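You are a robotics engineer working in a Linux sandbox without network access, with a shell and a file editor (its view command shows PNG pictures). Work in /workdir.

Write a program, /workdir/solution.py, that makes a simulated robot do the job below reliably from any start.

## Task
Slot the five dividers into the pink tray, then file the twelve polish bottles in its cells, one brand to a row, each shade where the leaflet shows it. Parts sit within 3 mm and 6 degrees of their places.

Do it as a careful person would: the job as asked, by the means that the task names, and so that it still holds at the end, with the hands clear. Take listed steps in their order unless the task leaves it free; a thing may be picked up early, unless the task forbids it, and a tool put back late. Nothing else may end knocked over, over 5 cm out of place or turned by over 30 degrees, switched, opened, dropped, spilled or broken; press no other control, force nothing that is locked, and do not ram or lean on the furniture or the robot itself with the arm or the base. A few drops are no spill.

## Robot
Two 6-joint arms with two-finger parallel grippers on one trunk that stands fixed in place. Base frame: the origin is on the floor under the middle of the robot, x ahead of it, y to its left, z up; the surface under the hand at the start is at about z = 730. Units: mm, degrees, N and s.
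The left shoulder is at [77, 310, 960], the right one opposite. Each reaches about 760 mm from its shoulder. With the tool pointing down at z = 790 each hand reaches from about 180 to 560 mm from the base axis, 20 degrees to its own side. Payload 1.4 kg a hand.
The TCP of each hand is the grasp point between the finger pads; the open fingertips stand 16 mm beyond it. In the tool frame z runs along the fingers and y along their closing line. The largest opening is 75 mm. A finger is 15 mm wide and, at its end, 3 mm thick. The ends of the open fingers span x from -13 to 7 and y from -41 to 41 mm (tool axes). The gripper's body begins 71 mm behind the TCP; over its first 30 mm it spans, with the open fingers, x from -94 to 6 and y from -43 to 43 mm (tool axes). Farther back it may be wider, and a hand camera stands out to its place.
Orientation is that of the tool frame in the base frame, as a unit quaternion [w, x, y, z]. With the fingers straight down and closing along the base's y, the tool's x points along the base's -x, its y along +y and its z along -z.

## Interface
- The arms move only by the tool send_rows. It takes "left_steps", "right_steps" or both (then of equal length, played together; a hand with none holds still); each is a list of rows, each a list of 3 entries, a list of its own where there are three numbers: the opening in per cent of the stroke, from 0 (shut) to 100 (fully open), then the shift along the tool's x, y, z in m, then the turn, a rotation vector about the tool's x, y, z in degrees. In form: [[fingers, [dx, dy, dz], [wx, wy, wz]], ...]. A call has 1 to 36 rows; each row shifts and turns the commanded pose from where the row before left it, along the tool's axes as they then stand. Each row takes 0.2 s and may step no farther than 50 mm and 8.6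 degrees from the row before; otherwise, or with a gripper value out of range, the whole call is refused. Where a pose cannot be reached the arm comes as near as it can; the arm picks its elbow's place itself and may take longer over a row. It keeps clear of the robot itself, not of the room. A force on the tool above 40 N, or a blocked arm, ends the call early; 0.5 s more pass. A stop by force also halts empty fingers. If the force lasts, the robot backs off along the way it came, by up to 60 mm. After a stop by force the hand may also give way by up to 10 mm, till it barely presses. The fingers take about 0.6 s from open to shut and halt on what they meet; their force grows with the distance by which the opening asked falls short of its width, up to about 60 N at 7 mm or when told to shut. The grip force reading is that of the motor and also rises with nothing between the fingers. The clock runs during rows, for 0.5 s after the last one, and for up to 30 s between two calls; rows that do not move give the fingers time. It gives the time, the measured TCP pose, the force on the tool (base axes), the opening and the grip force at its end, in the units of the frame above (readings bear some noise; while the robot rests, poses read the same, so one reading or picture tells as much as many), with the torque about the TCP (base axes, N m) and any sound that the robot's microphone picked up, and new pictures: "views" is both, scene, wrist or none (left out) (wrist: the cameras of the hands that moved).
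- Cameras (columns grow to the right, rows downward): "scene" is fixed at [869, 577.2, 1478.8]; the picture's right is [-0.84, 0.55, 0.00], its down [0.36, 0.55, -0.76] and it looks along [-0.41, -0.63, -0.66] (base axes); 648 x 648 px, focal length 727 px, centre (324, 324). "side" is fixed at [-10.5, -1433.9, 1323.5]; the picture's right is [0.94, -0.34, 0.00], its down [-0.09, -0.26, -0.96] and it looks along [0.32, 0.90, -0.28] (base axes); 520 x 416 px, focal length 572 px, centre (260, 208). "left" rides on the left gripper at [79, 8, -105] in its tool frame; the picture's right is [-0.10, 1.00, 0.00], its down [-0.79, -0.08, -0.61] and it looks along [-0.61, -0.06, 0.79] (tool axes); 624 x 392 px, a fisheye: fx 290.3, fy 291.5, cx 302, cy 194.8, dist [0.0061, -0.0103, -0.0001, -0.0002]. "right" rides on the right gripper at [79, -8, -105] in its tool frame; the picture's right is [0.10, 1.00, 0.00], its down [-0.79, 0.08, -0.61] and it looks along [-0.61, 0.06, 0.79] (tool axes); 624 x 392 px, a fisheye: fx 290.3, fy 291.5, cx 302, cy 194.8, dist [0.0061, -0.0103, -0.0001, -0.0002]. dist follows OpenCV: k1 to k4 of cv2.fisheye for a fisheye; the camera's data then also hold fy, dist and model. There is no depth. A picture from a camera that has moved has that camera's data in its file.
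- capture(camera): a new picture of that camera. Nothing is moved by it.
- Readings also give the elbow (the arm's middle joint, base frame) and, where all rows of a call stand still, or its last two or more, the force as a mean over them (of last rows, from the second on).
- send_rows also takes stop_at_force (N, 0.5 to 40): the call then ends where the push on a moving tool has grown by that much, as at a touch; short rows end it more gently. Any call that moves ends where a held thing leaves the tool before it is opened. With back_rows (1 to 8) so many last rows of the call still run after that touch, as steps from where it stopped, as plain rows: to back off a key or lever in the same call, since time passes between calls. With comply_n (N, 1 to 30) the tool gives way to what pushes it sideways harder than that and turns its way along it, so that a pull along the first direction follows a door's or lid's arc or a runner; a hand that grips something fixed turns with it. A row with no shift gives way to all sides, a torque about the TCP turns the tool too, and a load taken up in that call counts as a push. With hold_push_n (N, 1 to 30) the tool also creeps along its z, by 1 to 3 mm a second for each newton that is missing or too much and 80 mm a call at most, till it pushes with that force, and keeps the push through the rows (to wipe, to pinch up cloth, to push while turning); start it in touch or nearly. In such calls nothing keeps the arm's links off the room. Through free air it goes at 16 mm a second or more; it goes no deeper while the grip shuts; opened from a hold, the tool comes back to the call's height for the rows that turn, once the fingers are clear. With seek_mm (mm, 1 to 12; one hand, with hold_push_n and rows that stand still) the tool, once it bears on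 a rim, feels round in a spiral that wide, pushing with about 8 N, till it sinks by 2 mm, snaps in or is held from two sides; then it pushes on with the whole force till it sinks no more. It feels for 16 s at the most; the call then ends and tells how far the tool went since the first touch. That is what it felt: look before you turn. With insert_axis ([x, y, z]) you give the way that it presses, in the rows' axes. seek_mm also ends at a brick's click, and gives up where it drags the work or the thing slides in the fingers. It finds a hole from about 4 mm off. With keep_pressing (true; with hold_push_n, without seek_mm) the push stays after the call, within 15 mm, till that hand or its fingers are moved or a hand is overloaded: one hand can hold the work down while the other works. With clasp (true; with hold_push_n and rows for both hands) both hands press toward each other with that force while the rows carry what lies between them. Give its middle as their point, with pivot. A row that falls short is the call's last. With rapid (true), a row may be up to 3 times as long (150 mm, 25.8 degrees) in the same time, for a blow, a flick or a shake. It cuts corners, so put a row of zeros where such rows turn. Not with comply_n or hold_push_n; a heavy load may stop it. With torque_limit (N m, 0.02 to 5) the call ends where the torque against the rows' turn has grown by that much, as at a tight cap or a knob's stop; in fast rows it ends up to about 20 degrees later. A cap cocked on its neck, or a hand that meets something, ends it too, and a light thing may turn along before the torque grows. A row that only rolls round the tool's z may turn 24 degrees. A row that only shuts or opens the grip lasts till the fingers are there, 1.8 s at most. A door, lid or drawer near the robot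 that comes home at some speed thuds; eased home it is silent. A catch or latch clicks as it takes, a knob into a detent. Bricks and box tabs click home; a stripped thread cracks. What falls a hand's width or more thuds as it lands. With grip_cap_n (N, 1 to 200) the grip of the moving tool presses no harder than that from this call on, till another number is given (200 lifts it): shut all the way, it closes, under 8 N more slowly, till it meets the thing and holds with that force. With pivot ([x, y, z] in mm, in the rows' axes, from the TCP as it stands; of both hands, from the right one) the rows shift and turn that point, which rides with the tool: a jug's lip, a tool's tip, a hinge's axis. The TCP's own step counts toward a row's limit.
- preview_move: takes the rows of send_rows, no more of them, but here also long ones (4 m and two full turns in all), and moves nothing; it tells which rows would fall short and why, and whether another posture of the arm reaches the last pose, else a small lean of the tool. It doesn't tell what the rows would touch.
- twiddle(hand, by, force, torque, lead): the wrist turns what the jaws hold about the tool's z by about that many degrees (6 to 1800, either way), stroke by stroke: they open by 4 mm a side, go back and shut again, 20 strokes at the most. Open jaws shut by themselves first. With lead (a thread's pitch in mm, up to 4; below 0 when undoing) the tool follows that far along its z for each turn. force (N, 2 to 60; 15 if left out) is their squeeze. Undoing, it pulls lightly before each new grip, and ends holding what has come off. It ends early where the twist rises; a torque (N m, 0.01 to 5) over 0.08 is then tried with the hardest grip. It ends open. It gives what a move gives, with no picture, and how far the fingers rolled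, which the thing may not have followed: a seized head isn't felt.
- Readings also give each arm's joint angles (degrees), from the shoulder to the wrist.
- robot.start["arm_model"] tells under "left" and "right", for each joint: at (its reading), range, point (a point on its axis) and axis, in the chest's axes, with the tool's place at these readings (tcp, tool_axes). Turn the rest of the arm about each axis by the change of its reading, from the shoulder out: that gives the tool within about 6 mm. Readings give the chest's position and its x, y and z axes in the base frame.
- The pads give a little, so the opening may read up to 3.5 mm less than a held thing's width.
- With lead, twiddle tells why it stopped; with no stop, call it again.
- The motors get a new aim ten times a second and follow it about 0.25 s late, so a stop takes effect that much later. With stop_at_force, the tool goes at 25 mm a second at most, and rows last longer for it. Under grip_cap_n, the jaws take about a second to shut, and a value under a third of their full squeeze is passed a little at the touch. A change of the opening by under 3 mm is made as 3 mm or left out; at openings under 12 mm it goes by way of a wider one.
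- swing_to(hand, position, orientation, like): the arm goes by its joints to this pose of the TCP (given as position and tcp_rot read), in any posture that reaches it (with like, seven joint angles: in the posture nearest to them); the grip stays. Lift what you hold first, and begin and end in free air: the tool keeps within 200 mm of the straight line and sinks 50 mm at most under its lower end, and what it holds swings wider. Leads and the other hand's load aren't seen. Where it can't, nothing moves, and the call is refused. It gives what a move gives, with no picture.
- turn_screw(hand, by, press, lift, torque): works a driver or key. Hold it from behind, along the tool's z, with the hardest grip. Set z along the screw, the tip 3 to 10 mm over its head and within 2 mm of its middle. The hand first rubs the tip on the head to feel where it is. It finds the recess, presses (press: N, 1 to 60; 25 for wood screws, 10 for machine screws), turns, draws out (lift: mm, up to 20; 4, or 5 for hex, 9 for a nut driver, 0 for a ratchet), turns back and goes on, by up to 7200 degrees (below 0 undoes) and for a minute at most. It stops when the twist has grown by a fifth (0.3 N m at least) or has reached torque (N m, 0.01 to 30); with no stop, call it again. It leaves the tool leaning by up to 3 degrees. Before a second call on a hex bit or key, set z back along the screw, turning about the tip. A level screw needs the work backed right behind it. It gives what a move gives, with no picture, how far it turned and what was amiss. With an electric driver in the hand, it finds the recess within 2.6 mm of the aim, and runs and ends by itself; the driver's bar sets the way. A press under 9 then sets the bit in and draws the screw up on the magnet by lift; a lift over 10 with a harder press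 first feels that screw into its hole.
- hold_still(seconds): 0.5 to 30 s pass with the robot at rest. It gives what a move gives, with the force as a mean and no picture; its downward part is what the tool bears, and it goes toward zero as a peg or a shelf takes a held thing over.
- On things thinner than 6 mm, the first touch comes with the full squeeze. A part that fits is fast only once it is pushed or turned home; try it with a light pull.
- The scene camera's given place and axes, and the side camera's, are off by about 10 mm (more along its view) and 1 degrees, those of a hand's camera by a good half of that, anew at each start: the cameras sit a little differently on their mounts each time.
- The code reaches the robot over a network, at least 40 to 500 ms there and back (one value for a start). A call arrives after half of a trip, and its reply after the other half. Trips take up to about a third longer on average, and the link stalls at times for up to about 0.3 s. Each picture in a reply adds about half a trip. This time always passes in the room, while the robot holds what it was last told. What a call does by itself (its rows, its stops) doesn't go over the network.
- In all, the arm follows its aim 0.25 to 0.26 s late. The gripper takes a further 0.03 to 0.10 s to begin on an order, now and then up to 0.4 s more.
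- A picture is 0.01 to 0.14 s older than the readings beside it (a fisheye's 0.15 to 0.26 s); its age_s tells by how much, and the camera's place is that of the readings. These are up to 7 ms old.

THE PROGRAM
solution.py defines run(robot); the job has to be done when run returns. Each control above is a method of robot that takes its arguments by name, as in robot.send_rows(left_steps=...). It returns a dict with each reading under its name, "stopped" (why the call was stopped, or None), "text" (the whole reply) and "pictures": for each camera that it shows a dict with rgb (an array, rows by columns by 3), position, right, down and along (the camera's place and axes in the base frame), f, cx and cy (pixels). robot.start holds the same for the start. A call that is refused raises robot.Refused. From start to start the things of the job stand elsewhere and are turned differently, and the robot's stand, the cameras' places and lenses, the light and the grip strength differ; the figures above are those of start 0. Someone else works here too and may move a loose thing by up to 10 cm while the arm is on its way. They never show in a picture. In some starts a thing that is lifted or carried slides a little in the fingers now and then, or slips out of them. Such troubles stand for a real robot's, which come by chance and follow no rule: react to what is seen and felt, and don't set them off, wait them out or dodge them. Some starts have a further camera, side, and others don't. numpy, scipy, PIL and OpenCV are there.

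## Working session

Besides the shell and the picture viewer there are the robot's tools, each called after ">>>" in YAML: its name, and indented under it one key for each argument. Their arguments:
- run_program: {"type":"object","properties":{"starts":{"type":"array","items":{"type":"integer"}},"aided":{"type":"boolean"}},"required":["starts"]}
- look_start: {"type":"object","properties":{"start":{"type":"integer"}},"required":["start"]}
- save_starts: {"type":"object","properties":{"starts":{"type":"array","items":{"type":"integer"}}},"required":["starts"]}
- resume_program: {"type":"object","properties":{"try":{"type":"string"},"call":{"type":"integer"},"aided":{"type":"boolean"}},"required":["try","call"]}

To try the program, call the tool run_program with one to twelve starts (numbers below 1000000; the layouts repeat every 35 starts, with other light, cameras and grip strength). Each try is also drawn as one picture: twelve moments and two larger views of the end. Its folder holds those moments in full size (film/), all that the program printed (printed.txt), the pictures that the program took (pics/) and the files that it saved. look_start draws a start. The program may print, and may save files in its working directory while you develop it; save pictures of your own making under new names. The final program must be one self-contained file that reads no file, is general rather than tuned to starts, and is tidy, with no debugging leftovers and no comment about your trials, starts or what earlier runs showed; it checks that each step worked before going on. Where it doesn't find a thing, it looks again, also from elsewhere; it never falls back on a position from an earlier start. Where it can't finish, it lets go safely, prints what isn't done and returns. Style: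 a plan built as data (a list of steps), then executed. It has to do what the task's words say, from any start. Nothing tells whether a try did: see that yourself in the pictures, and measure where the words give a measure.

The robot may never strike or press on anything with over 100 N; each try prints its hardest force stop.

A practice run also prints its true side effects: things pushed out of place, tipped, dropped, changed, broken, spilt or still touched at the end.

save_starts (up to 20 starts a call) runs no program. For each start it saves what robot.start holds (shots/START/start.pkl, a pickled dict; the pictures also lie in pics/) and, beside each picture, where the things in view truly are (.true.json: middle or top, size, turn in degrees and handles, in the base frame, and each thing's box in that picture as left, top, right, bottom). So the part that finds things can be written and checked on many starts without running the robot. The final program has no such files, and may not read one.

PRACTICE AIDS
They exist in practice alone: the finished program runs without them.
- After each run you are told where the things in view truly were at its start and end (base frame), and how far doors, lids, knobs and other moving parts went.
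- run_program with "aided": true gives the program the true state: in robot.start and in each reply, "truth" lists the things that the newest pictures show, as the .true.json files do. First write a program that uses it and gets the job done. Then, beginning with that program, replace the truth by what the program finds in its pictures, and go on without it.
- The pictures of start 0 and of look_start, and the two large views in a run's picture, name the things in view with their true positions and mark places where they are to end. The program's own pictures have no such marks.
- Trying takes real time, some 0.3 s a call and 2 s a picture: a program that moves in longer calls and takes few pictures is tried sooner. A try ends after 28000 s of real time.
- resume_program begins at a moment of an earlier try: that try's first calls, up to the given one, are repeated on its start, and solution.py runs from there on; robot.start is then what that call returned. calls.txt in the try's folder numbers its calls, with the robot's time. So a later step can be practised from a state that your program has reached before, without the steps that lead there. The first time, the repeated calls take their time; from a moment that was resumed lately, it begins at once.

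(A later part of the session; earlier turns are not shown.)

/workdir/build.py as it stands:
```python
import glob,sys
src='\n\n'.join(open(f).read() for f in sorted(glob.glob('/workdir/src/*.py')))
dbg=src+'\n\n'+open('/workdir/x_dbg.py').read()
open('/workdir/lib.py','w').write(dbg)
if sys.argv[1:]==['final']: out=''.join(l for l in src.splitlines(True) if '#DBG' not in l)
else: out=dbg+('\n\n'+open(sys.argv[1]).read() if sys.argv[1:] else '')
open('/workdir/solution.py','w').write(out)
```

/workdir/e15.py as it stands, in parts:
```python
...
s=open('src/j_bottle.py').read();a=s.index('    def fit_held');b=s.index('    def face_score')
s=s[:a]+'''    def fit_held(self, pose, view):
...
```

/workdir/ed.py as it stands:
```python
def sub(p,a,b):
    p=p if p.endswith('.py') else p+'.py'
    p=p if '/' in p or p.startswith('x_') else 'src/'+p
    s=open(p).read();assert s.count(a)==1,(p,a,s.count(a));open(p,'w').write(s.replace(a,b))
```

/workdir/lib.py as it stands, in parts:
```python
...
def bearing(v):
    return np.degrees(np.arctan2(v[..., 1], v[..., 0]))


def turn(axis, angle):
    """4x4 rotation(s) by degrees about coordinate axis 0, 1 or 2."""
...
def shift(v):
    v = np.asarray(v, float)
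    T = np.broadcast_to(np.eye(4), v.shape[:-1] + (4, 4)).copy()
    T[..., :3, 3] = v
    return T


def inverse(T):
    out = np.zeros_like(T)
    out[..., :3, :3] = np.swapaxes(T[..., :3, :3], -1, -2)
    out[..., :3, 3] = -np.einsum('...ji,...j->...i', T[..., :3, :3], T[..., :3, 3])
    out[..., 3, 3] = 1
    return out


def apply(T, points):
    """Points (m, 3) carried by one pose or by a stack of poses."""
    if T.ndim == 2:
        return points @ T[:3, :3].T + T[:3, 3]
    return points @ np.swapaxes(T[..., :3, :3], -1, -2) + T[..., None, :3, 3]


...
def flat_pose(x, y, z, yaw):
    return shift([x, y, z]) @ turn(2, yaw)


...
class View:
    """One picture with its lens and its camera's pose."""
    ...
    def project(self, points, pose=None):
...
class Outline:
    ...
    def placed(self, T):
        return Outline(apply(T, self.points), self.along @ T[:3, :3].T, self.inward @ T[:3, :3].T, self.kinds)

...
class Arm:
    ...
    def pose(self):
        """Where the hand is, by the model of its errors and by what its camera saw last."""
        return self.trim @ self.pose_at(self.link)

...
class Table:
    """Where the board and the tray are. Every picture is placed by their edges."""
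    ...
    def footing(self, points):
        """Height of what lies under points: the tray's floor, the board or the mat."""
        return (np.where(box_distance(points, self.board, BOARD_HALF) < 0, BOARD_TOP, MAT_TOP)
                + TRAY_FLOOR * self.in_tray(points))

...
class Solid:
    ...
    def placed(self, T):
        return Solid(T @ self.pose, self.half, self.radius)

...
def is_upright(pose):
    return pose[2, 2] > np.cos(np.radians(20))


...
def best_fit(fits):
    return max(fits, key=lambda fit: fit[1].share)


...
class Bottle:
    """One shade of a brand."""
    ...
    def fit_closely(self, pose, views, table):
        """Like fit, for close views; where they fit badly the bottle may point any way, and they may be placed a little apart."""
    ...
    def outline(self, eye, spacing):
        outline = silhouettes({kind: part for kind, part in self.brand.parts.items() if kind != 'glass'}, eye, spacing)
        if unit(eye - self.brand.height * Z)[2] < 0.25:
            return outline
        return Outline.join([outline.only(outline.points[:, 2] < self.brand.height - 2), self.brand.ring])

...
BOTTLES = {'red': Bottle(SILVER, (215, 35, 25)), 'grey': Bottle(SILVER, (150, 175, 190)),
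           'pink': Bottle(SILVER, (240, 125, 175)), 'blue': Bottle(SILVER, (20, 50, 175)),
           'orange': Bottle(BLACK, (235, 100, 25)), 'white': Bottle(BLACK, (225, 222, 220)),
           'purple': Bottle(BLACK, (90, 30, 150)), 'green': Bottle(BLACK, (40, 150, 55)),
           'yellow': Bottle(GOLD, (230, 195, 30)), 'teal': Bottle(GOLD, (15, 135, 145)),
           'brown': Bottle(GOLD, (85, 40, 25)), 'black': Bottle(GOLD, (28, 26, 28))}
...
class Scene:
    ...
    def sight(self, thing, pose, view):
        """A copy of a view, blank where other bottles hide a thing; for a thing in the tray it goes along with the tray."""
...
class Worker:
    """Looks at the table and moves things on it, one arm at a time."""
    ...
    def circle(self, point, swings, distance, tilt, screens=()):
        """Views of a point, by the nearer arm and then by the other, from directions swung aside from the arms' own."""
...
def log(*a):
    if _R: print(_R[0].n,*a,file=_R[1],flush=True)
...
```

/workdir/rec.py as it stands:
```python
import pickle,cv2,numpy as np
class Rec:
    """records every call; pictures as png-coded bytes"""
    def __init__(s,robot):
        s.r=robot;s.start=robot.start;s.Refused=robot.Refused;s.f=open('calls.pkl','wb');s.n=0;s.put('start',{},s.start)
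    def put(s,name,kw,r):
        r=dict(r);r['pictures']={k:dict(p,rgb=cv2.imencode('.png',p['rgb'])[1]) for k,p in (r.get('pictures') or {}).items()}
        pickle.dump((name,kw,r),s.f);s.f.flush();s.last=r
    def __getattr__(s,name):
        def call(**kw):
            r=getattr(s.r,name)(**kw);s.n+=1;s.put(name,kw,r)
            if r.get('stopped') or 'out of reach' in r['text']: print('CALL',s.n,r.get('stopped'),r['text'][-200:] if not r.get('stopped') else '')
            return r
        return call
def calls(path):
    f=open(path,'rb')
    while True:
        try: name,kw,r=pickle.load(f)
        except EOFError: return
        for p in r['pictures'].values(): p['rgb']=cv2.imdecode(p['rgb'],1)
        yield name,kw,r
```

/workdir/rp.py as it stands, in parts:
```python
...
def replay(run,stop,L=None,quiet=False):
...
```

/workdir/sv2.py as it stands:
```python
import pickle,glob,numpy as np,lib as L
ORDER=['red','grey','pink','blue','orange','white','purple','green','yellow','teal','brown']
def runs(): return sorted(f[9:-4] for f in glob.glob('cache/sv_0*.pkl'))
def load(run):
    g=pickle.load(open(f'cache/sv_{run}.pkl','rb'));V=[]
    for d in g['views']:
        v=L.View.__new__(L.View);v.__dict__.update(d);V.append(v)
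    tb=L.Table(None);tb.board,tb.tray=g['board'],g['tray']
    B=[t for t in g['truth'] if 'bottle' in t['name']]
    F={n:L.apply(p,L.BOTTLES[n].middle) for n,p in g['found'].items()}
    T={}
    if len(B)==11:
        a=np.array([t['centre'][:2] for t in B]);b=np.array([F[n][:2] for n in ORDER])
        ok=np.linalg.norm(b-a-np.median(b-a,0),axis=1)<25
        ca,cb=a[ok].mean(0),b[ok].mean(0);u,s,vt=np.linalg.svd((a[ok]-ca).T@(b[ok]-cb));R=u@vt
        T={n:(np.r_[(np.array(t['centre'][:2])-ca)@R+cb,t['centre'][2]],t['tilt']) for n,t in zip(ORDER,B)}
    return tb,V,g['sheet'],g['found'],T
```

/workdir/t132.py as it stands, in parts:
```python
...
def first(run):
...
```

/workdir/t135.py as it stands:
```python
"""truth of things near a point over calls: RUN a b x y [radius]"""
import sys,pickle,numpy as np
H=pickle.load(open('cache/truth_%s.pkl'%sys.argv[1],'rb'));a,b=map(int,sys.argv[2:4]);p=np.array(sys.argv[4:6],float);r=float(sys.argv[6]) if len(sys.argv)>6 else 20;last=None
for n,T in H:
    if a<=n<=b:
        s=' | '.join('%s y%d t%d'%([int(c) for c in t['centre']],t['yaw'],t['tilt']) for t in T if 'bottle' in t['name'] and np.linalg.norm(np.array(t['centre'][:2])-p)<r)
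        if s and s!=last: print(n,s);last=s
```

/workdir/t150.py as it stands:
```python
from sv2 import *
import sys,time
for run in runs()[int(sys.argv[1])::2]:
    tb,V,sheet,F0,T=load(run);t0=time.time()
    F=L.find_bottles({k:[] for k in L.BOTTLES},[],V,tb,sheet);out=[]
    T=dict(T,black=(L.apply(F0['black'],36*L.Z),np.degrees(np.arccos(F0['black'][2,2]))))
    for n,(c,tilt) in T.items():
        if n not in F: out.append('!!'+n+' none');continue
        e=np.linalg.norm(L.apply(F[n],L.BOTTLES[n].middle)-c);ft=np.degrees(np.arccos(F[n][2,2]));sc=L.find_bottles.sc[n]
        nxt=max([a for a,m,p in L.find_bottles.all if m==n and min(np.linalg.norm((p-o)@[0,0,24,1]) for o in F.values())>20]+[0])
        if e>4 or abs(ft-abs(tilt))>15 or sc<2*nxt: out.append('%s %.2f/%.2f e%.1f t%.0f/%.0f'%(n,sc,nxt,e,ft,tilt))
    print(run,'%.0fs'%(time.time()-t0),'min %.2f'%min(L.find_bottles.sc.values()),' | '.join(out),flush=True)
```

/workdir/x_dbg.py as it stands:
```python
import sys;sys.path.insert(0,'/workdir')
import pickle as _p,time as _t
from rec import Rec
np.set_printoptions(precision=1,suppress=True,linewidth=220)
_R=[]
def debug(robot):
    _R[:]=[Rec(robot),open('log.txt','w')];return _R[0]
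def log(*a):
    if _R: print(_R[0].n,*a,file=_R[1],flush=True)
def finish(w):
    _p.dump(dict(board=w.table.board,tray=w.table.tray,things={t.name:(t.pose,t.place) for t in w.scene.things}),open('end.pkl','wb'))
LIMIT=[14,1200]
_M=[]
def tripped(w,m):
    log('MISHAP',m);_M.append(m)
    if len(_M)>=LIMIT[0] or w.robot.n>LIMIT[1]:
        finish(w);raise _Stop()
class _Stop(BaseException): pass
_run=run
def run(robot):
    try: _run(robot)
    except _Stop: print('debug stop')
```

```bash
cd /workdir; export OMP_NUM_THREADS=1 OPENBLAS_NUM_THREADS=1; cat > e26.py <<'E'
from ed import sub
sub('o_worker','thing.faces_seen = weight > 2.5','thing.faces_seen = weight > 3.8 - len(thing.tried) / 2')
sub('o_worker','if weight > 4.5:','if weight > 6:')
E
python3 e26.py; python3 build.py; python3 -c "import lib"
```

```text
(no output)
```

>>> run_program:
  starts: [352,379,381,387,391,392]
  aided: true

```text
start 352: the program ran to its end; ended at 1179 s after 504 calls; force stops 0; side effects: none; picture: runs/037_start352/film.png
truly, at the start (base frame, mm): long divider middle [220.0, 220.0, 749.0], turned -90.0 degrees; long divider middle [257.0, 220.0, 749.0], turned -90.0 degrees; short divider middle [207.0, 50.0, 749.0], turned -90.0 degrees; short divider middle [240.0, 50.0, 749.0], turned -90.0 degrees; short divider middle [273.0, 50.0, 749.0], turned -90.0 degrees; polish bottle middle [445.0, -12.0, 776.0], turned 51.0 degrees; polish bottle middle [577.0, 307.0, 746.0], turned -110.0 degrees; polish bottle middle [425.0, -92.0, 776.0], turned -11.0 degrees; polish bottle middle [491.0, 364.0, 776.0], turned 137.0 degrees; polish bottle middle [299.0, 217.0, 778.0], turned -130.0 degrees; polish bottle middle [248.0, -184.0, 772.0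], turned 98.0 degrees; polish bottle middle [301.0, 354.0, 778.0], turned -80.0 degrees; polish bottle middle [261.0, -71.0, 778.0], turned 6.0 degrees; polish bottle middle [576.0, -105.0, 743.0], turned -124.0 degrees; polish bottle middle [299.0, 414.0, 772.0], turned -140.0 degrees; polish bottle middle [564.0, -63.0, 743.0], turned -108.0 degrees
truly, at the end (base frame, mm): long divider middle [380.0, 137.0, 753.0], turned -90.0 degrees; long divider middle [421.0, 138.0, 753.0], turned -90.0 degrees; short divider middle [400.0, 179.0, 753.0], turned 0.0 degrees; short divider middle [401.0, 137.0, 753.0], turned 0.0 degrees; short divider middle [401.0, 97.0, 753.0], turned 0.0 degrees; polish bottle middle [440.0, 199.0, 780.0], turned 88.0 degrees; polish bottle middle [441.0, 158.0, 780.0], turned -92.0 degrees; polish bottle middle [441.0, 116.0, 780.0], turned -91.0 degrees; polish bottle middle [442.0, 76.0, 780.0], turned 90.0 degrees; polish bottle middle [401.0, 199.0, 782.0], turned -130.0 degrees; polish bottle middle [401.0, 157.0, 782.0], turned 83.0 degrees; polish bottle middle [401.0, 117.0, 782.0], turned -110.0 degrees; polish bottle middle [400.0, 76.0, 782.0], turned 65.0 degrees; polish bottle middle [360.0, 200.0, 776.0], turned -1.0 degrees; polish bottle middle [359.0, 158.0, 776.0], turned 178.0 degrees; polish bottle middle [361.0, 118.0, 776.0], turned -90.0 degrees
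All dividers and bottles are in their places.

start 379: the program ran to its end; ended at 1570 s after 626 calls; force stops 0; side effects: none; picture: runs/037_start379/film.png
truly, at the start (base frame, mm): long divider middle [320.0, 220.0, 749.0], turned -90.0 degrees; long divider middle [357.0, 220.0, 749.0], turned -90.0 degrees; short divider middle [307.0, 50.0, 749.0], turned -90.0 degrees; short divider middle [340.0, 50.0, 749.0], turned -90.0 degrees; short divider middle [373.0, 50.0, 749.0], turned -90.0 degrees; polish bottle middle [579.0, -20.0, 776.0], turned 21.0 degrees; polish bottle middle [662.0, 68.0, 750.0], turned 6.0 degrees; polish bottle middle [510.0, -87.0, 776.0], turned -113.0 degrees; polish bottle middle [535.0, 350.0, 776.0], turned 125.0 degrees; polish bottle middle [472.0, 253.0, 778.0], turned -126.0 degrees; polish bottle middle [328.0, -86.0, 778.0], turned -28.0 degrees; polish bottle middle [592.0, 327.0, 778.0], turned 10.0 degrees; polish bottle middle [525.0, -212.0, 772.0], turned -172.0 degrees; polish bottle middle [659.0, -76.0, 743.0], turned -150.0 degrees; polish bottle middle [402.0, 358.0, 772.0], turned -70.0 degrees; polish bottle middle [646.0, -39.0, 766.0], turned -137.0 degrees
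truly, at the end (base frame, mm): long divider middle [523.0, 139.0, 753.0], turned -90.0 degrees; long divider middle [482.0, 139.0, 753.0], turned -90.0 degrees; short divider middle [502.0, 98.0, 753.0], turned 0.0 degrees; short divider middle [502.0, 180.0, 753.0], turned -1.0 degrees; short divider middle [503.0, 139.0, 753.0], turned 0.0 degrees; polish bottle middle [543.0, 199.0, 780.0], turned 88.0 degrees; polish bottle middle [545.0, 159.0, 780.0], turned -89.0 degrees; polish bottle middle [544.0, 118.0, 780.0], turned -92.0 degrees; polish bottle middle [543.0, 77.0, 780.0], turned 90.0 degrees; polish bottle middle [503.0, 201.0, 782.0], turned -156.0 degrees; polish bottle middle [504.0, 160.0, 782.0], turned 17.0 degrees; polish bottle middle [503.0, 117.0, 782.0], turned -65.0 degrees; polish bottle middle [503.0, 78.0, 782.0], turned -112.0 degrees; polish bottle middle [463.0, 201.0, 776.0], turned 3.0 degrees; polish bottle middle [461.0, 159.0, 776.0], turned 0.0 degrees; polish bottle middle [463.0, 119.0, 776.0], turned -178.0 degrees
Trouble: the grey is not where it was
Trouble: the grey is not where it was
CALL 295 stopped in row 7 (left hand): the held thing left the tool; the commanded pose is now the measured one 
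Trouble: the left arm stopped short: stopped in row 7 (left hand): the held thing left the tool; the commanded pose is now the measured one
Trouble: the yellow slipped out of the fingers
All dividers and bottles are in their places.

start 381: the program ran to its end; ended at 1162 s after 477 calls; force stops 0; side effects: none; picture: runs/037_start381/film.png
truly, at the start (base frame, mm): long divider middle [370.0, 120.0, 749.0], turned -90.0 degrees; long divider middle [407.0, 120.0, 749.0], turned -90.0 degrees; short divider middle [357.0, -50.0, 749.0], turned -90.0 degrees; short divider middle [390.0, -50.0, 749.0], turned -90.0 degrees; short divider middle [423.0, -50.0, 749.0], turned -90.0 degrees; polish bottle middle [540.0, -130.0, 776.0], turned -90.0 degrees; polish bottle middle [384.0, 315.0, 776.0], turned -152.0 degrees; polish bottle middle [614.0, -126.0, 776.0], turned -95.0 degrees; polish bottle middle [540.0, 275.0, 776.0], turned -76.0 degrees; polish bottle middle [490.0, 170.0, 778.0], turned 111.0 degrees; polish bottle middle [439.0, -245.0, 778.0], turned -124.0 degrees; polish bottle middle [610.0, 275.0, 778.0], turned -104.0 degrees; polish bottle middle [411.0, -142.0, 778.0], turned -124.0 degrees; polish bottle middle [713.0, -176.0, 766.0], turned -154.0 degrees; polish bottle middle [470.0, 275.0, 772.0], turned -83.0 degrees; polish bottle middle [592.0, -226.0, 772.0], turned 71.0 degrees
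truly, at the end (base frame, mm): long divider middle [536.0, 40.0, 753.0], turned -87.0 degrees; long divider middle [495.0, 38.0, 753.0], turned -87.0 degrees; short divider middle [514.0, 80.0, 753.0], turned 2.0 degrees; short divider middle [516.0, 39.0, 753.0], turned 3.0 degrees; short divider middle [517.0, -2.0, 753.0], turned -177.0 degrees; polish bottle middle [552.0, 101.0, 780.0], turned -88.0 degrees; polish bottle middle [554.0, 62.0, 780.0], turned 93.0 degrees; polish bottle middle [557.0, 21.0, 780.0], turned -87.0 degrees; polish bottle middle [559.0, -20.0, 780.0], turned -87.0 degrees; polish bottle middle [512.0, 100.0, 782.0], turned 129.0 degrees; polish bottle middle [516.0, 60.0, 782.0], turned -47.0 degrees; polish bottle middle [517.0, 18.0, 782.0], turned -102.0 degrees; polish bottle middle [518.0, -22.0, 782.0], turned 148.0 degrees; polish bottle middle [472.0, 99.0, 776.0], turned -176.0 degrees; polish bottle middle [473.0, 57.0, 776.0], turned -88.0 degrees; polish bottle middle [476.0, 16.0, 776.0], turned 93.0 degrees
All dividers and bottles are in their places.

start 387: the program ran to its end; ended at 1308 s after 542 calls; force stops 0; side effects: none; picture: runs/037_start387/film.png
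truly, at the start (base frame, mm): long divider middle [220.0, 220.0, 749.0], turned -90.0 degrees; long divider middle [257.0, 220.0, 749.0], turned -90.0 degrees; short divider middle [207.0, 50.0, 749.0], turned -90.0 degrees; short divider middle [240.0, 50.0, 749.0], turned -90.0 degrees; short divider middle [273.0, 50.0, 749.0], turned -90.0 degrees; polish bottle middle [445.0, -12.0, 776.0], turned 51.0 degrees; polish bottle middle [577.0, 307.0, 746.0], turned -110.0 degrees; polish bottle middle [425.0, -92.0, 776.0], turned -11.0 degrees; polish bottle middle [491.0, 364.0, 776.0], turned 137.0 degrees; polish bottle middle [299.0, 217.0, 778.0], turned -130.0 degrees; polish bottle middle [248.0, -184.0, 772.0], turned 98.0 degrees; polish bottle middle [301.0, 354.0, 778.0], turned -80.0 degrees; polish bottle middle [261.0, -71.0, 778.0], turned 6.0 degrees; polish bottle middle [576.0, -105.0, 743.0], turned -124.0 degrees; polish bottle middle [299.0, 414.0, 772.0], turned -140.0 degrees; polish bottle middle [564.0, -63.0, 743.0], turned -108.0 degrees
truly, at the end (base frame, mm): long divider middle [380.0, 139.0, 753.0], turned -90.0 degrees; long divider middle [421.0, 139.0, 753.0], turned -90.0 degrees; short divider middle [400.0, 180.0, 753.0], turned 0.0 degrees; short divider middle [401.0, 139.0, 753.0], turned 0.0 degrees; short divider middle [401.0, 98.0, 753.0], turned 0.0 degrees; polish bottle middle [441.0, 201.0, 780.0], turned 91.0 degrees; polish bottle middle [441.0, 159.0, 780.0], turned -91.0 degrees; polish bottle middle [441.0, 117.0, 780.0], turned -91.0 degrees; polish bottle middle [442.0, 78.0, 780.0], turned 94.0 degrees; polish bottle middle [400.0, 202.0, 782.0], turned 141.0 degrees; polish bottle middle [401.0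, 160.0, 782.0], turned 83.0 degrees; polish bottle middle [399.0, 119.0, 782.0], turned 175.0 degrees; polish bottle middle [401.0, 78.0, 782.0], turned 66.0 degrees; polish bottle middle [358.0, 201.0, 776.0], turned 3.0 degrees; polish bottle middle [358.0, 160.0, 776.0], turned 179.0 degrees; polish bottle middle [361.0, 119.0, 776.0], turned -90.0 degrees
All dividers and bottles are in their places.

start 391: the program ran to its end; ended at 1783 s after 653 calls; force stops 0; side effects: none; picture: runs/037_start391/film.png
truly, at the start (base frame, mm): long divider middle [420.0, 120.0, 749.0], turned -90.0 degrees; long divider middle [457.0, 120.0, 749.0], turned -90.0 degrees; short divider middle [407.0, -50.0, 749.0], turned -90.0 degrees; short divider middle [440.0, -50.0, 749.0], turned -90.0 degrees; short divider middle [473.0, -50.0, 749.0], turned -90.0 degrees; polish bottle middle [620.0, -153.0, 776.0], turned -13.0 degrees; polish bottle middle [401.0, 262.0, 776.0], turned -14.0 degrees; polish bottle middle [590.0, -205.0, 776.0], turned -104.0 degrees; polish bottle middle [561.0, 309.0, 776.0], turned -130.0 degrees; polish bottle middle [516.0, 180.0, 778.0], turned -33.0 degrees; polish bottle middle [424.0, -242.0, 778.0], turned -162.0 degrees; polish bottle middle [682.0, 315.0, 778.0], turned 21.0 degrees; polish bottle middle [488.0, -140.0, 778.0], turned 100.0 degrees; polish bottle middle [751.0, -220.0, 743.0], turned -29.0 degrees; polish bottle middle [484.0, 254.0, 772.0], turned 133.0 degrees; polish bottle middle [688.0, -154.0, 772.0], turned 93.0 degrees
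truly, at the end (base frame, mm): long divider middle [586.0, 42.0, 753.0], turned -70.0 degrees; long divider middle [547.0, 28.0, 753.0], turned -70.0 degrees; short divider middle [581.0, -3.0, 753.0], turned -160.0 degrees; short divider middle [552.0, 74.0, 753.0], turned 20.0 degrees; short divider middle [566.0, 35.0, 753.0], turned 20.0 degrees; polish bottle middle [583.0, 108.0, 780.0], turned -69.0 degrees; polish bottle middle [597.0, 69.0, 780.0], turned -69.0 degrees; polish bottle middle [612.0, 31.0, 780.0], turned -70.0 degrees; polish bottle middle [625.0, -10.0, 780.0], turned -70.0 degrees; polish bottle middle [546.0, 92.0, 782.0], turned 2.0 degrees; polish bottle middle [560.0, 53.0, 782.0], turned -35.0 degrees; polish bottle middle [574.0, 15.0, 782.0], turned -35.0 degrees; polish bottle middle [588.0, -22.0, 782.0], turned 124.0 degrees; polish bottle middle [508.0, 78.0, 776.0], turned -70.0 degrees; polish bottle middle [521.0, 41.0, 776.0], turned 109.0 degrees; polish bottle middle [535.0, 2.0, 776.0], turned -158.0 degrees
CALL 474 stopped in row 6 (right hand): the held thing left the tool; the commanded pose is now the measured one 
Trouble: the right arm stopped short: stopped in row 6 (right hand): the held thing left the tool; the commanded pose is now the measured one
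Trouble: the green slipped out of the fingers
All dividers and bottles are in their places.

start 392: the program ran to its end; ended at 1535 s after 602 calls; force stops 0; side effects: none; picture: runs/037_start392/film.png
truly, at the start (base frame, mm): long divider middle [370.0, 120.0, 749.0], turned -90.0 degrees; long divider middle [407.0, 120.0, 749.0], turned -90.0 degrees; short divider middle [357.0, -50.0, 749.0], turned -90.0 degrees; short divider middle [390.0, -50.0, 749.0], turned -90.0 degrees; short divider middle [423.0, -50.0, 749.0], turned -90.0 degrees; polish bottle middle [540.0, -130.0, 776.0], turned -90.0 degrees; polish bottle middle [498.0, 206.0, 776.0], turned -135.0 degrees; polish bottle middle [640.0, -120.0, 776.0], turned -90.0 degrees; polish bottle middle [540.0, 275.0, 776.0], turned -76.0 degrees; polish bottle middle [525.0, 151.0, 778.0], turned -93.0 degrees; polish bottle middle [428.0, -223.0, 778.0], turned 31.0 degrees; polish bottle middle [610.0, 275.0, 778.0], turned -104.0 degrees; polish bottle middle [419.0, -142.0, 778.0], turned 35.0 degrees; polish bottle middle [704.0, -220.0, 743.0], turned -114.0 degrees; polish bottle middle [431.0, 291.0, 772.0], turned 57.0 degrees; polish bottle middle [595.0, -112.0, 772.0], turned 154.0 degrees
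truly, at the end (base frame, mm): long divider middle [535.0, 39.0, 753.0], turned -88.0 degrees; long divider middle [494.0, 38.0, 753.0], turned -88.0 degrees; short divider middle [515.0, -2.0, 753.0], turned -178.0 degrees; short divider middle [514.0, 39.0, 753.0], turned 3.0 degrees; short divider middle [513.0, 79.0, 753.0], turned 2.0 degrees; polish bottle middle [552.0, 103.0, 780.0], turned -88.0 degrees; polish bottle middle [555.0, 60.0, 780.0], turned 91.0 degrees; polish bottle middle [555.0, 20.0, 780.0], turned -89.0 degrees; polish bottle middle [558.0, -21.0, 780.0], turned -88.0 degrees; polish bottle middle [513.0, 100.0, 782.0], turned -166.0 degrees; polish bottle middle [514.0, 60.0, 782.0], turned 169.0 degrees; polish bottle middle [515.0, 18.0, 782.0], turned -102.0 degrees; polish bottle middle [515.0, -23.0, 782.0], turned -52.0 degrees; polish bottle middle [472.0, 98.0, 776.0], turned 3.0 degrees; polish bottle middle [472.0, 57.0, 776.0], turned 1.0 degrees; polish bottle middle [474.0, 16.0, 776.0], turned -176.0 degrees
All dividers and bottles are in their places.
```

```bash
cd /workdir; export OMP_NUM_THREADS=1 OPENBLAS_NUM_THREADS=1; python3 ev.py 037; ./lg 037_start379 0 330 | grep -i "grey\|MISHAP\|yellow" | cut -c1-150
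```

```text
037_start352 5d 11b yaw 0: 1.6/-2 0.6/-2 1.3/-1 0.4/0 0.4 1.2 0.4 0.6 1.0/-1 0.6/-2 1.7/0
037_start379 5d 11b yaw -0: 1.5/-2 1.6/1 0.8/-2 0.5/0 0.7 1.6 1.6 0.9 1.5/3 0.8/0 1.7/2
037_start381 5d 11b yaw 3: 2.1/-1 1.6/0 0.7/0 0.7/0 0.7 1.5 0.6 0.8 0.7/1 0.8/-1 0.6/0
037_start387 5d 11b yaw 0: 0.8/1 0.8/-1 1.6/-1 0.6/4 1.6 0.6 1.7 0.6 1.7/3 1.7/-1 1.5/0
037_start391 5d 11b yaw 20: 1.3/1 1.1/1 1.0/0 1.7/0 1.2 1.6 1.1 0.8 1.5/0 0.6/-1 0.1/2
037_start392 5d 11b yaw 2: 1.7/-0 0.9/-1 1.0/-1 0.6/-0 1.1 1.1 0.1 1.5 1.2/1 0.7/-1 0.6/2
123 recognise grey [-0.9 -10.6 0 0 0 15.9] 0.36 286
123 MOVE grey left 17.6 grip [-10.7 0 8] [0.8 0 0.6] to [416 -27 751.5] [0 -1 0]
129 recognise grey [5.2 -2 0 0 0 0] 0.25 71
135 recognise grey [1.3 2.4 0 0 0 -4] 0.15 278
135 MISHAP the grey is not where it was
163 recognise yellow [-0.5 0.3 0 0 0 -1.3] 0.70 266
169 recognise grey [7 -0.4 -1.4 0.2 2.8 4.8] 0.43 285
169 MOVE grey left 17.2 grip [-10.7 0 8] [0.8 0 0.6] to [416 -27 751.5] [0 -1 0]
175 recognise grey [4.9 -1.1 0 0 0 0] 0.27 72
175 MOVE grey left 17.5 grip [-10.7 0 8] [0.8 0 0.6] to [416 -27 751.5] [0 -1 0]
177 recognise grey [-0.1 0.6 0 0 0 0] 0.23 74
183 recognise grey [-4.8 6.1 0 0 0 -16.8] 0.19 264
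183 MISHAP the grey is not where it was
211 recognise yellow [0 0.1 0 0 0 -0.2] 0.70 263
217 recognise grey [-1.8 -1.4 1.8 0 0.2 0.9] 0.36 291
217 MOVE grey left 18.0 grip [-7.8 0 2.5] [0.9 0 0.5] to [442 3 751.5] [0 -1 0]
223 recognise grey [9.4 -0.8 -2.5 0.3 2.6 0] 0.43 78
223 MOVE grey left 18.5 grip [-10.7 0 8] [0.8 0 0.6] to [416 -27 751.5] [0 -1 0]
225 recognise grey [2.9 0.1 0 0 0 0] 0.32 74
226 take grey miss [1.2 -0.5 0.2 0.3 0 0.1] q [23.4 71 49.7 20.6 99.3 11.8]
235 recognise grey [-1.9 2.2 -1 0.8 -0.2 0] 0.14 74
241 recognise grey [1.1 7.6 -1 0.8 -0.2 -1] 0.54 311
241 MOVE grey right 2.2 grip [-6.9 0 66.3] [0.8 0 -0.6] to [390 -37 736] [0 0 1]
247 recognise grey [0.2 5 0 0 0 0] 0.39 97
247 MOVE grey right 2.2 grip [-6.9 0 66.3] [0.8 0 -0.6] to [390 -37 736] [0 0 1]
249 recognise grey [0.1 0.1 0 0 0 0] 0.40 97
250 take grey miss [-0.7 0.6 0.9 -0.1 0 -0.3] q [23.4 39.8 110.2 10.2 52.3 -59.8]
259 recognise grey [-0.4 0 0.8 0 0 0] 0.76 82
259 DONE is_standing grey [242.6 29.9]
267 recognise yellow [-0.6 -1.5 0 0 0 2.8] 0.46 212
267 MOVE yellow right 18.9 grip [-10.7 0 8] [0.8 0 0.6] to [390 -163 749] [0 1 0]
270 recognise yellow [-0.8 -0.4 0 0 0 0] 0.58 59
271 take yellow miss [1.1 0.1 -0.7 -0.2 0 0] q [18.4 65.4 62 12.9 80.8 -10.6]
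280 recognise yellow [0 1.5 -0.3 -0.2 0 0] 0.61 59
286 recognise yellow [0.2 -0.6 0 0 0 0.1] 0.63 258
286 MOVE yellow left 3.2 grip [-7.8 0 64.5] [0.9 0 -0.5] to [468 353 736] [0 0 1]
292 recognise yellow [-0.6 -0.6 0 0 0 0] 0.51 29
293 take yellow miss [-0.2 0.4 -0.6 0 0 0.2] q [46.4 52.8 81.1 21.9 68.2 -41]
295 MISHAP the left arm stopped short: stopped in row 7 (left hand): the held thing left the tool; the commanded pose is now the measured one
306 recognise yellow [-2.1 12.8 0 0.6 0.6 -0.8] 0.42 262
306 MOVE yellow left 6.4 grip [-5.9 0 34.8] [0.7 0 -0.8] to [312 323 736] [0 0 1]
310 recognise yellow [-0.9 2.4 0 0 0 0] 0.38 11
311 take yellow miss [1.6 -0.6 0.1 0.2 0.2 -0.4] q [42.8 50.3 96.4 -5.8 54.4 -36.9]
320 recognise yellow [1.1 -1.3 3.1 0 -0.2 0] 0.68 46
320 DONE is_standing yellow [197.6 0.3]
```

```bash
cd /workdir; export OMP_NUM_THREADS=1 OPENBLAS_NUM_THREADS=1; python3 t135.py 037_start379 0 230 662 68 40; cat > t152.py <<'E'
"""crops of every recognise of a thing between calls a and b, with the fitted outline: RUN name a b"""
import sys,rp,numpy as np,cv2,pickle
run,name,a,b=sys.argv[1],sys.argv[2],int(sys.argv[3]),int(sys.argv[4])
L=rp.own(run);R=L.Worker.recognise;got=[]
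def rec(s,thing,views,pose=None,closely=False):
    before=thing.pose if pose is None else pose
    r=R(s,thing,views,pose,closely)
    if thing.name==name and a<=s.robot.n<=b:
        got.append((s.robot.n,before,thing.pose,[dict(s.scene.sight(thing,before,v).__dict__,match=None) for v in views],s.table.board,s.table.tray))
    return r
L.Worker.recognise=rec
rp.replay(run,b+1,L,True)
pickle.dump(got,open(f'cache/rec_{run}_{name}.pkl','wb'))
tiles=[];sh=L.BOTTLES[name]
for n,p0,p,vs,_,_ in got:
    print(n,L.apply(p,sh.middle).round(1),p[:3,2].round(2))
    for d in vs[:4]:
        v=L.View.__new__(L.View);v.__dict__.update(d)
        c=v.project(L.apply(p,sh.middle));im=np.clip(v.rgb*v.gain,0,255).astype(np.uint8)
        t=cv2.resize(cv2.getRectSubPix(im,(160,160),(float(c[0]),float(c[1]))),(320,320),interpolation=cv2.INTER_CUBIC)
        o=sh.outline(L.apply(L.inverse(p),v.eye),3).placed(p)
        for q in (v.project(o.points)-c)*2+159.5: cv2.circle(t,tuple(q.round().astype(int)),1,(255,0,0),-1)
        cv2.putText(t,str(n),(3,16),0,.6,(255,255,0),2);tiles.append(t)
tiles=tiles[:20];tiles+=[tiles[0]*0]*(-len(tiles)%5)
cv2.imwrite('z_rec.png',np.vstack([np.hstack(tiles[k:k+5]) for k in range(0,len(tiles),5)])[...,::-1])
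E
python3 t152.py 037_start379 grey 100 226
```

```text
0 [662, 68, 750] y6 t84
227 [662, 69, 750] y1 t84
228 [662, 68, 785] y2 t85
Trouble: the grey is not where it was
Trouble: the grey is not where it was
123 [666.2  64.  744.8] [ 1. -0. -0.]
129 [666.2  64.  744.8] [ 1. -0. -0.]
135 [666.2  64.  744.8] [ 1. -0. -0.]
169 [666.8  63.6 744.8] [ 1. -0. -0.]
175 [671.8  62.5 744.8] [ 1. -0. -0.]
177 [671.8  62.5 744.8] [ 1. -0. -0.]
183 [671.8  62.5 744.8] [ 1. -0. -0.]
217 [659.2  60.4 749.2] [ 1.  -0.1  0. ]
223 [668.6  59.6 744.8] [ 1.  -0.1 -0. ]
225 [671.5  59.7 744.8] [ 1.  -0.1 -0. ]
```

View /workdir/z_rec.png

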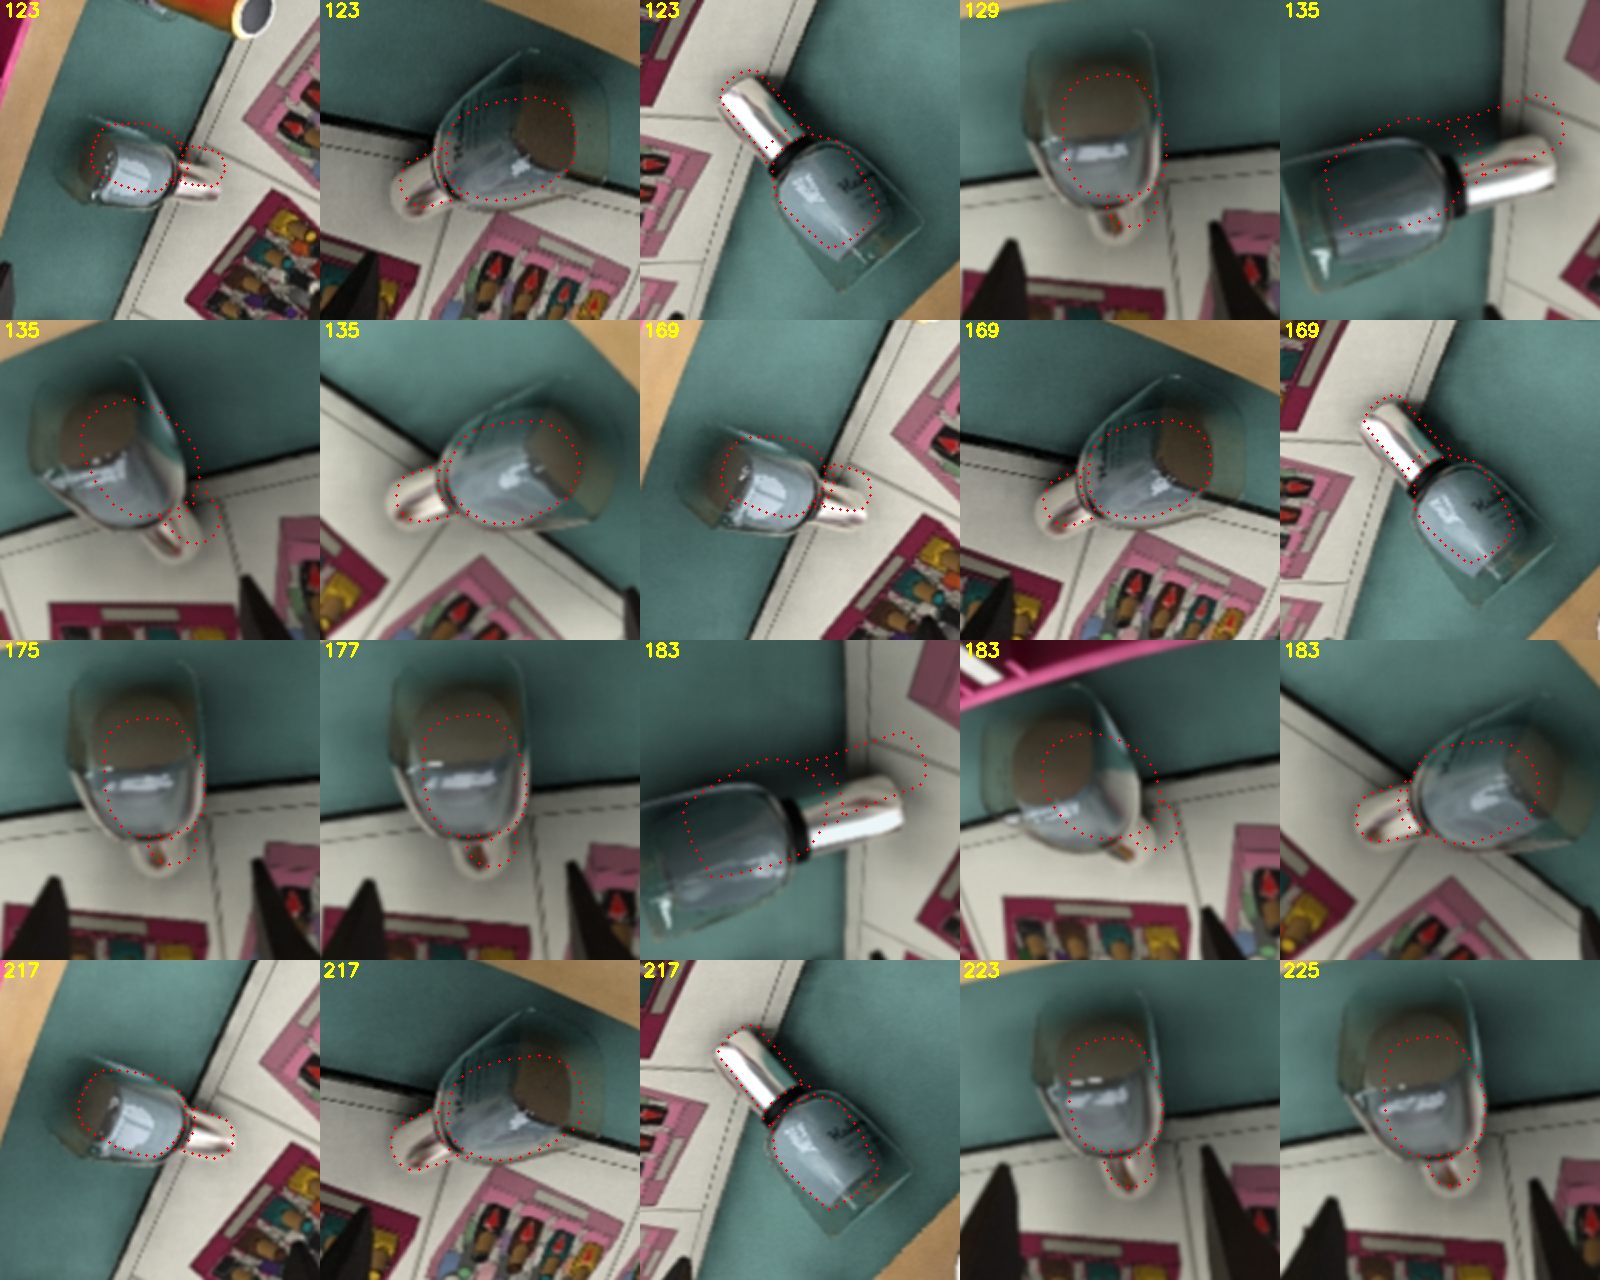

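```bash
cd /workdir; export OMP_NUM_THREADS=1 OPENBLAS_NUM_THREADS=1; cat > t153.py <<'E'
"""cache all close fits (confirm) of lying or doubtful loose bottles with the truth in my frame"""
import sys,glob,os,rp,numpy as np,pickle
from rec import calls
ORDER=['red','grey','pink','blue','orange','white','purple','green','yellow','teal','brown']
for d in sorted(sum([glob.glob('runs/%s'%a) for a in sys.argv[1:]],[])):
    run=d[5:]
    if os.path.exists(f'cache/cl_{run}.pkl'): continue
    T0=[t for t in next(calls(d+'/calls.pkl'))[2]['truth'] if 'bottle' in t['name']]
    last=0
    for l in open(d+'/log.txt'):
        if 'DONE is_standing' in l: last=int(l.split()[0])
    if not any(abs(t['tilt'])>5 for t in T0): continue
    L=rp.own(run);R=L.Worker.recognise;got=[];F=L.find_bottles;first={}
    def fb(*a):
        r=F(*a)
        if not first: first.update({n:L.apply(p,L.BOTTLES[n].middle) for n,p in r.items()})
        return r
    L.find_bottles=fb
    def rec(s,thing,views,pose=None,closely=False):
        before=thing.pose if pose is None else pose
        if closely and not L.is_upright(before):
            got.append(dict(n=s.robot.n,name=thing.name,pose=before,views=[dict(s.scene.sight(thing,before,v).__dict__,match=None) for v in views],board=s.table.board,tray=s.table.tray))
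        return R(s,thing,views,pose,closely)
    L.Worker.recognise=rec
    rp.replay(run,last+1,L,True)
    H=dict(pickle.load(open(f'cache/truth_{run}.pkl','rb')))
    a=np.array([t['centre'][:2] for t in T0]);b=np.array([first[n][:2] for n in ORDER])
    ok=(np.linalg.norm(b-a-np.median(b-a,0),axis=1)<25)&np.array([abs(t['tilt'])<5 for t in T0])
    ca,cb=a[ok].mean(0),b[ok].mean(0);u,s,vt=np.linalg.svd((a[ok]-ca).T@(b[ok]-cb));Rm=u@vt
    for g in got:
        m=L.apply(g['pose'],L.BOTTLES[g['name']].middle)
        c=[(np.r_[(np.array(t['centre'][:2])-ca)@Rm+cb,t['centre'][2]],t['tilt']) for k in range(g['n']-4,g['n']+1) for t in H.get(k,[]) if 'bottle' in t['name']]
        g['truth']=min(c,key=lambda x:np.linalg.norm(x[0]-m),default=None)
    pickle.dump(got,open(f'cache/cl_{run}.pkl','wb'));print(run,len(got),flush=True)
E
(timeout 560 python3 t153.py '037_start*' '033_start*' > o1.txt 2>&1 & timeout 560 python3 t153.py '03[456]_start*' > o2.txt 2>&1; wait); grep -v Trouble o1.txt o2.txt
```

```text
o1.txt:033_start367 3
o1.txt:033_start370 2
o1.txt:033_start373 2
o1.txt:033_start375 2
o1.txt:037_start352 6
o1.txt:037_start379 9
o1.txt:037_start387 7
o1.txt:037_start391 5
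o1.txt:037_start392 4
o2.txt:034_start367 2
o2.txt:034_start377 0
o2.txt:034_start380 5
o2.txt:034_start382 4
o2.txt:034_start383 4
o2.txt:035_start351 6
o2.txt:035_start356 4
o2.txt:035_start358 4
o2.txt:035_start380 6
o2.txt:Traceback (most recent call last):
o2.txt:  File "/workdir/t153.py", line 27, in <module>
o2.txt:    a=np.array([t['centre'][:2] for t in T0]);b=np.array([first[n][:2] for n in ORDER])
o2.txt:                                                          ~~~~~^^^
o2.txt:KeyError: 'red'
```

```bash
cd /workdir; export OMP_NUM_THREADS=1 OPENBLAS_NUM_THREADS=1; (timeout 400 python3 t153.py '036_start35[34]' > o1.txt 2>&1 & timeout 400 python3 t153.py '036_start37*' > o2.txt 2>&1; wait); grep -v Trouble o1.txt o2.txt; cat > t154.py <<'E'
"""close fits of lying bottles: present against a variant"""
import glob,pickle,sys,time,numpy as np,lib as L
from lib import *
def variant(self,pose,views,table):
    plain=self.fit(pose,views,table)
    if is_upright(pose) or plain[1].share>0.55 or plain[1].expected<25: return self.fit_closely(pose,views,table)
    flat=flat_pose(*pose[:2,3],table.footing(pose[:3,3]),bearing(pose[:3,2]))
    gs=[flat@shift([0,y,0])@turn(1,-rise)@shift(self.brand.half[0]*Z)@turn(1,90) for rise in (5,12,22) for y in (-4,4)]
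    best=best_fit([self.fit(g,views,table,(8,5,3,2,1.5)) for g in gs])
    old=self.fit_closely(pose,views,table)
    return best if best[1].share>old[1].share+0.03 else old
for f in sorted(glob.glob('cache/cl_0*.pkl'))[int(sys.argv[1])::2]:
    for g in pickle.load(open(f,'rb')):
        V=[]
        for d in g['views']:
            v=View.__new__(View);v.__dict__.update(d);V.append(v)
        tb=Table(None);tb.board,tb.tray=g['board'],g['tray'];sh=BOTTLES[g['name']];s=''
        for fit in (Bottle.fit_closely,variant):
            p,m=fit(sh,g['pose'],V,tb);c=apply(p,sh.middle)
            t=g['truth'];e=c-t[0] if t and np.linalg.norm(c-t[0])<25 else np.zeros(3)
            s+=' | %.2f e%.1f z%.1f t%.0f'%(m.share,np.linalg.norm(e[:2]),e[2],np.degrees(np.arccos(p[2,2])))
            if m.share>0.55 and fit is not variant: break
        print(f[9:-4],g['n'],g['name'],t and t[1],s,flush=True)
E
(python3 t154.py 0 > o1.txt 2>&1 & python3 t154.py 1 > o2.txt 2>&1; wait); cat o1.txt o2.txt | sort | awk -F'|' 'NF>2'; cat o1.txt o2.txt | wc -l
```

```text
o1.txt:036_start353 3
o1.txt:036_start354 5
o2.txt:036_start371 5
033_start367 121 white 94  | 0.51 e0.7 z-0.4 t94 | 0.51 e0.7 z-0.4 t94
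033_start367 141 white 94  | 0.49 e0.4 z-0.4 t94 | 0.49 e0.4 z-0.4 t94
033_start370 121 grey 87  | 0.41 e2.1 z-0.7 t89 | 0.41 e2.1 z-0.7 t89
033_start370 144 grey 91  | 0.42 e1.4 z-1.2 t91 | 0.42 e1.4 z-1.2 t91
033_start375 127 yellow 90  | 0.55 e1.2 z0.0 t90 | 0.55 e1.2 z0.0 t90
034_start367 121 white 94  | 0.52 e0.8 z-0.4 t94 | 0.52 e0.8 z-0.4 t94
034_start367 141 white 94  | 0.52 e0.5 z-0.4 t94 | 0.52 e0.5 z-0.4 t94
034_start380 150 pink 91  | 0.48 e1.3 z-1.2 t91 | 0.51 e1.8 z-1.2 t91
034_start380 173 black 0  | 0.48 e0.0 z0.0 t90 | 0.48 e0.0 z0.0 t90
034_start380 210 black 0  | 0.51 e0.0 z0.0 t90 | 0.51 e0.0 z0.0 t90
034_start380 228 black 0  | 0.47 e0.0 z0.0 t90 | 0.47 e0.0 z0.0 t90
034_start382 138 grey 91  | 0.45 e2.4 z-1.2 t91 | 0.45 e2.4 z-1.2 t91
034_start382 157 grey 91  | 0.45 e2.1 z-1.2 t91 | 0.45 e2.1 z-1.2 t91
034_start382 200 red 92  | 0.46 e1.9 z-1.2 t91 | 0.46 e1.9 z-1.2 t91
034_start383 123 pink 91  | 0.53 e2.4 z-1.2 t91 | 0.53 e2.4 z-1.2 t91
034_start383 142 pink 91  | 0.43 e1.0 z-1.2 t91 | 0.43 e1.0 z-1.2 t91
034_start383 164 yellow 90  | 0.49 e0.8 z0.0 t90 | 0.49 e0.8 z0.0 t90
035_start351 171 grey 91  | 0.43 e1.9 z-0.2 t91 | 0.43 e1.9 z-0.2 t91
035_start351 195 grey 91  | 0.48 e0.4 z-0.2 t91 | 0.48 e0.4 z-0.2 t91
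035_start351 218 red 91  | 0.39 e1.3 z-0.2 t91 | 0.39 e1.3 z-0.2 t91
035_start351 243 red 91  | 0.55 e1.2 z-0.2 t91 | 0.55 e1.2 z-0.2 t91
035_start356 180 black 0  | 0.46 e0.0 z0.0 t90 | 0.46 e0.0 z0.0 t90
035_start356 235 yellow 90  | 0.48 e0.5 z0.0 t90 | 0.48 e0.5 z0.0 t90
035_start356 292 yellow 90  | 0.54 e0.3 z-0.0 t90 | 0.54 e0.3 z-0.0 t90
035_start380 153 pink 91  | 0.51 e1.2 z-1.2 t91 | 0.51 e1.2 z-1.2 t91
035_start380 177 black 0  | 0.47 e0.0 z0.0 t90 | 0.47 e0.0 z0.0 t90
035_start380 218 black 0  | 0.48 e0.0 z0.0 t90 | 0.48 e0.0 z0.0 t90
035_start380 236 black 0  | 0.45 e0.0 z0.0 t90 | 0.45 e0.0 z0.0 t90
035_start380 258 black 0  | 0.53 e0.0 z0.0 t90 | 0.53 e0.0 z0.0 t90
036_start353 125 grey 91  | 0.37 e0.9 z-0.2 t91 | 0.37 e0.9 z-0.2 t91
036_start353 137 grey 91  | 0.31 e0.7 z-0.2 t91 | 0.35 e1.1 z-0.2 t91
036_start353 158 grey 91  | 0.54 e1.1 z-0.2 t91 | 0.54 e1.1 z-0.2 t91
036_start354 178 yellow 90  | 0.45 e1.5 z0.0 t90 | 0.45 e1.5 z0.0 t90
036_start354 193 yellow 90  | 0.47 e1.1 z0.0 t90 | 0.47 e1.1 z0.0 t90
036_start354 214 yellow 90  | 0.54 e0.5 z-0.0 t90 | 0.54 e0.5 z-0.0 t90
036_start371 138 pink 91  | 0.42 e1.5 z-0.2 t91 | 0.42 e1.5 z-0.2 t91
036_start371 196 pink 91  | 0.48 e3.6 z-0.2 t91 | 0.52 e3.1 z-0.2 t91
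036_start371 220 pink 91  | 0.52 e0.6 z-0.2 t91 | 0.52 e0.6 z-0.2 t91
037_start352 122 grey 91  | 0.45 e1.8 z-1.2 t91 | 0.45 e1.8 z-1.2 t91
037_start352 143 grey 91  | 0.48 e1.4 z-1.2 t91 | 0.48 e1.4 z-1.2 t91
037_start352 166 brown 90  | 0.30 e1.1 z-0.0 t90 | 0.34 e1.6 z-0.0 t90
037_start352 211 yellow 90  | 0.40 e1.4 z0.0 t90 | 0.45 e1.3 z0.0 t90
037_start379 123 grey 84  | 0.36 e8.1 z-5.2 t91 | 0.36 e8.1 z-5.2 t91
037_start379 135 grey 84  | 0.15 e8.9 z-5.2 t91 | 0.28 e0.2 z-0.9 t85
037_start379 169 grey 84  | 0.43 e8.5 z-5.2 t91 | 0.43 e8.5 z-5.2 t91
037_start379 183 grey 84  | 0.19 e7.2 z-5.2 t91 | 0.25 e2.0 z-1.5 t87
037_start379 217 grey 84  | 0.36 e0.5 z-0.8 t88 | 0.36 e0.5 z-0.8 t88
037_start379 241 grey 92  | 0.54 e0.8 z-1.2 t91 | 0.54 e0.8 z-1.2 t91
037_start379 267 yellow 90  | 0.46 e0.5 z0.0 t90 | 0.46 e0.5 z0.0 t90
037_start379 306 yellow 90  | 0.42 e4.7 z0.0 t90 | 0.42 e4.7 z0.0 t90
037_start387 134 grey 91  | 0.44 e1.9 z-1.2 t91 | 0.44 e1.9 z-1.2 t91
037_start387 144 grey 91  | 0.44 e2.0 z-1.2 t91 | 0.44 e2.0 z-1.2 t91
037_start387 165 grey 91  | 0.44 e1.8 z-1.2 t91 | 0.44 e1.8 z-1.2 t91
037_start387 188 brown 90  | 0.33 e1.5 z-0.0 t90 | 0.33 e1.5 z-0.0 t90
037_start387 233 yellow 90  | 0.47 e1.7 z0.0 t90 | 0.47 e1.7 z0.0 t90
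037_start391 161 black 0  | 0.44 e0.0 z0.0 t90 | 0.44 e0.0 z0.0 t90
037_start391 184 black 0  | 0.43 e0.0 z0.0 t90 | 0.43 e0.0 z0.0 t90
037_start391 240 yellow 90  | 0.45 e5.6 z0.0 t90 | 0.45 e5.6 z0.0 t90
037_start392 200 black 0  | 0.46 e0.0 z0.0 t90 | 0.46 e0.0 z0.0 t90
037_start392 224 black 0  | 0.54 e0.0 z0.0 t90 | 0.54 e0.0 z0.0 t90
037_start392 245 yellow 90  | 0.41 e0.5 z0.0 t90 | 0.41 e0.5 z0.0 t90
88
```

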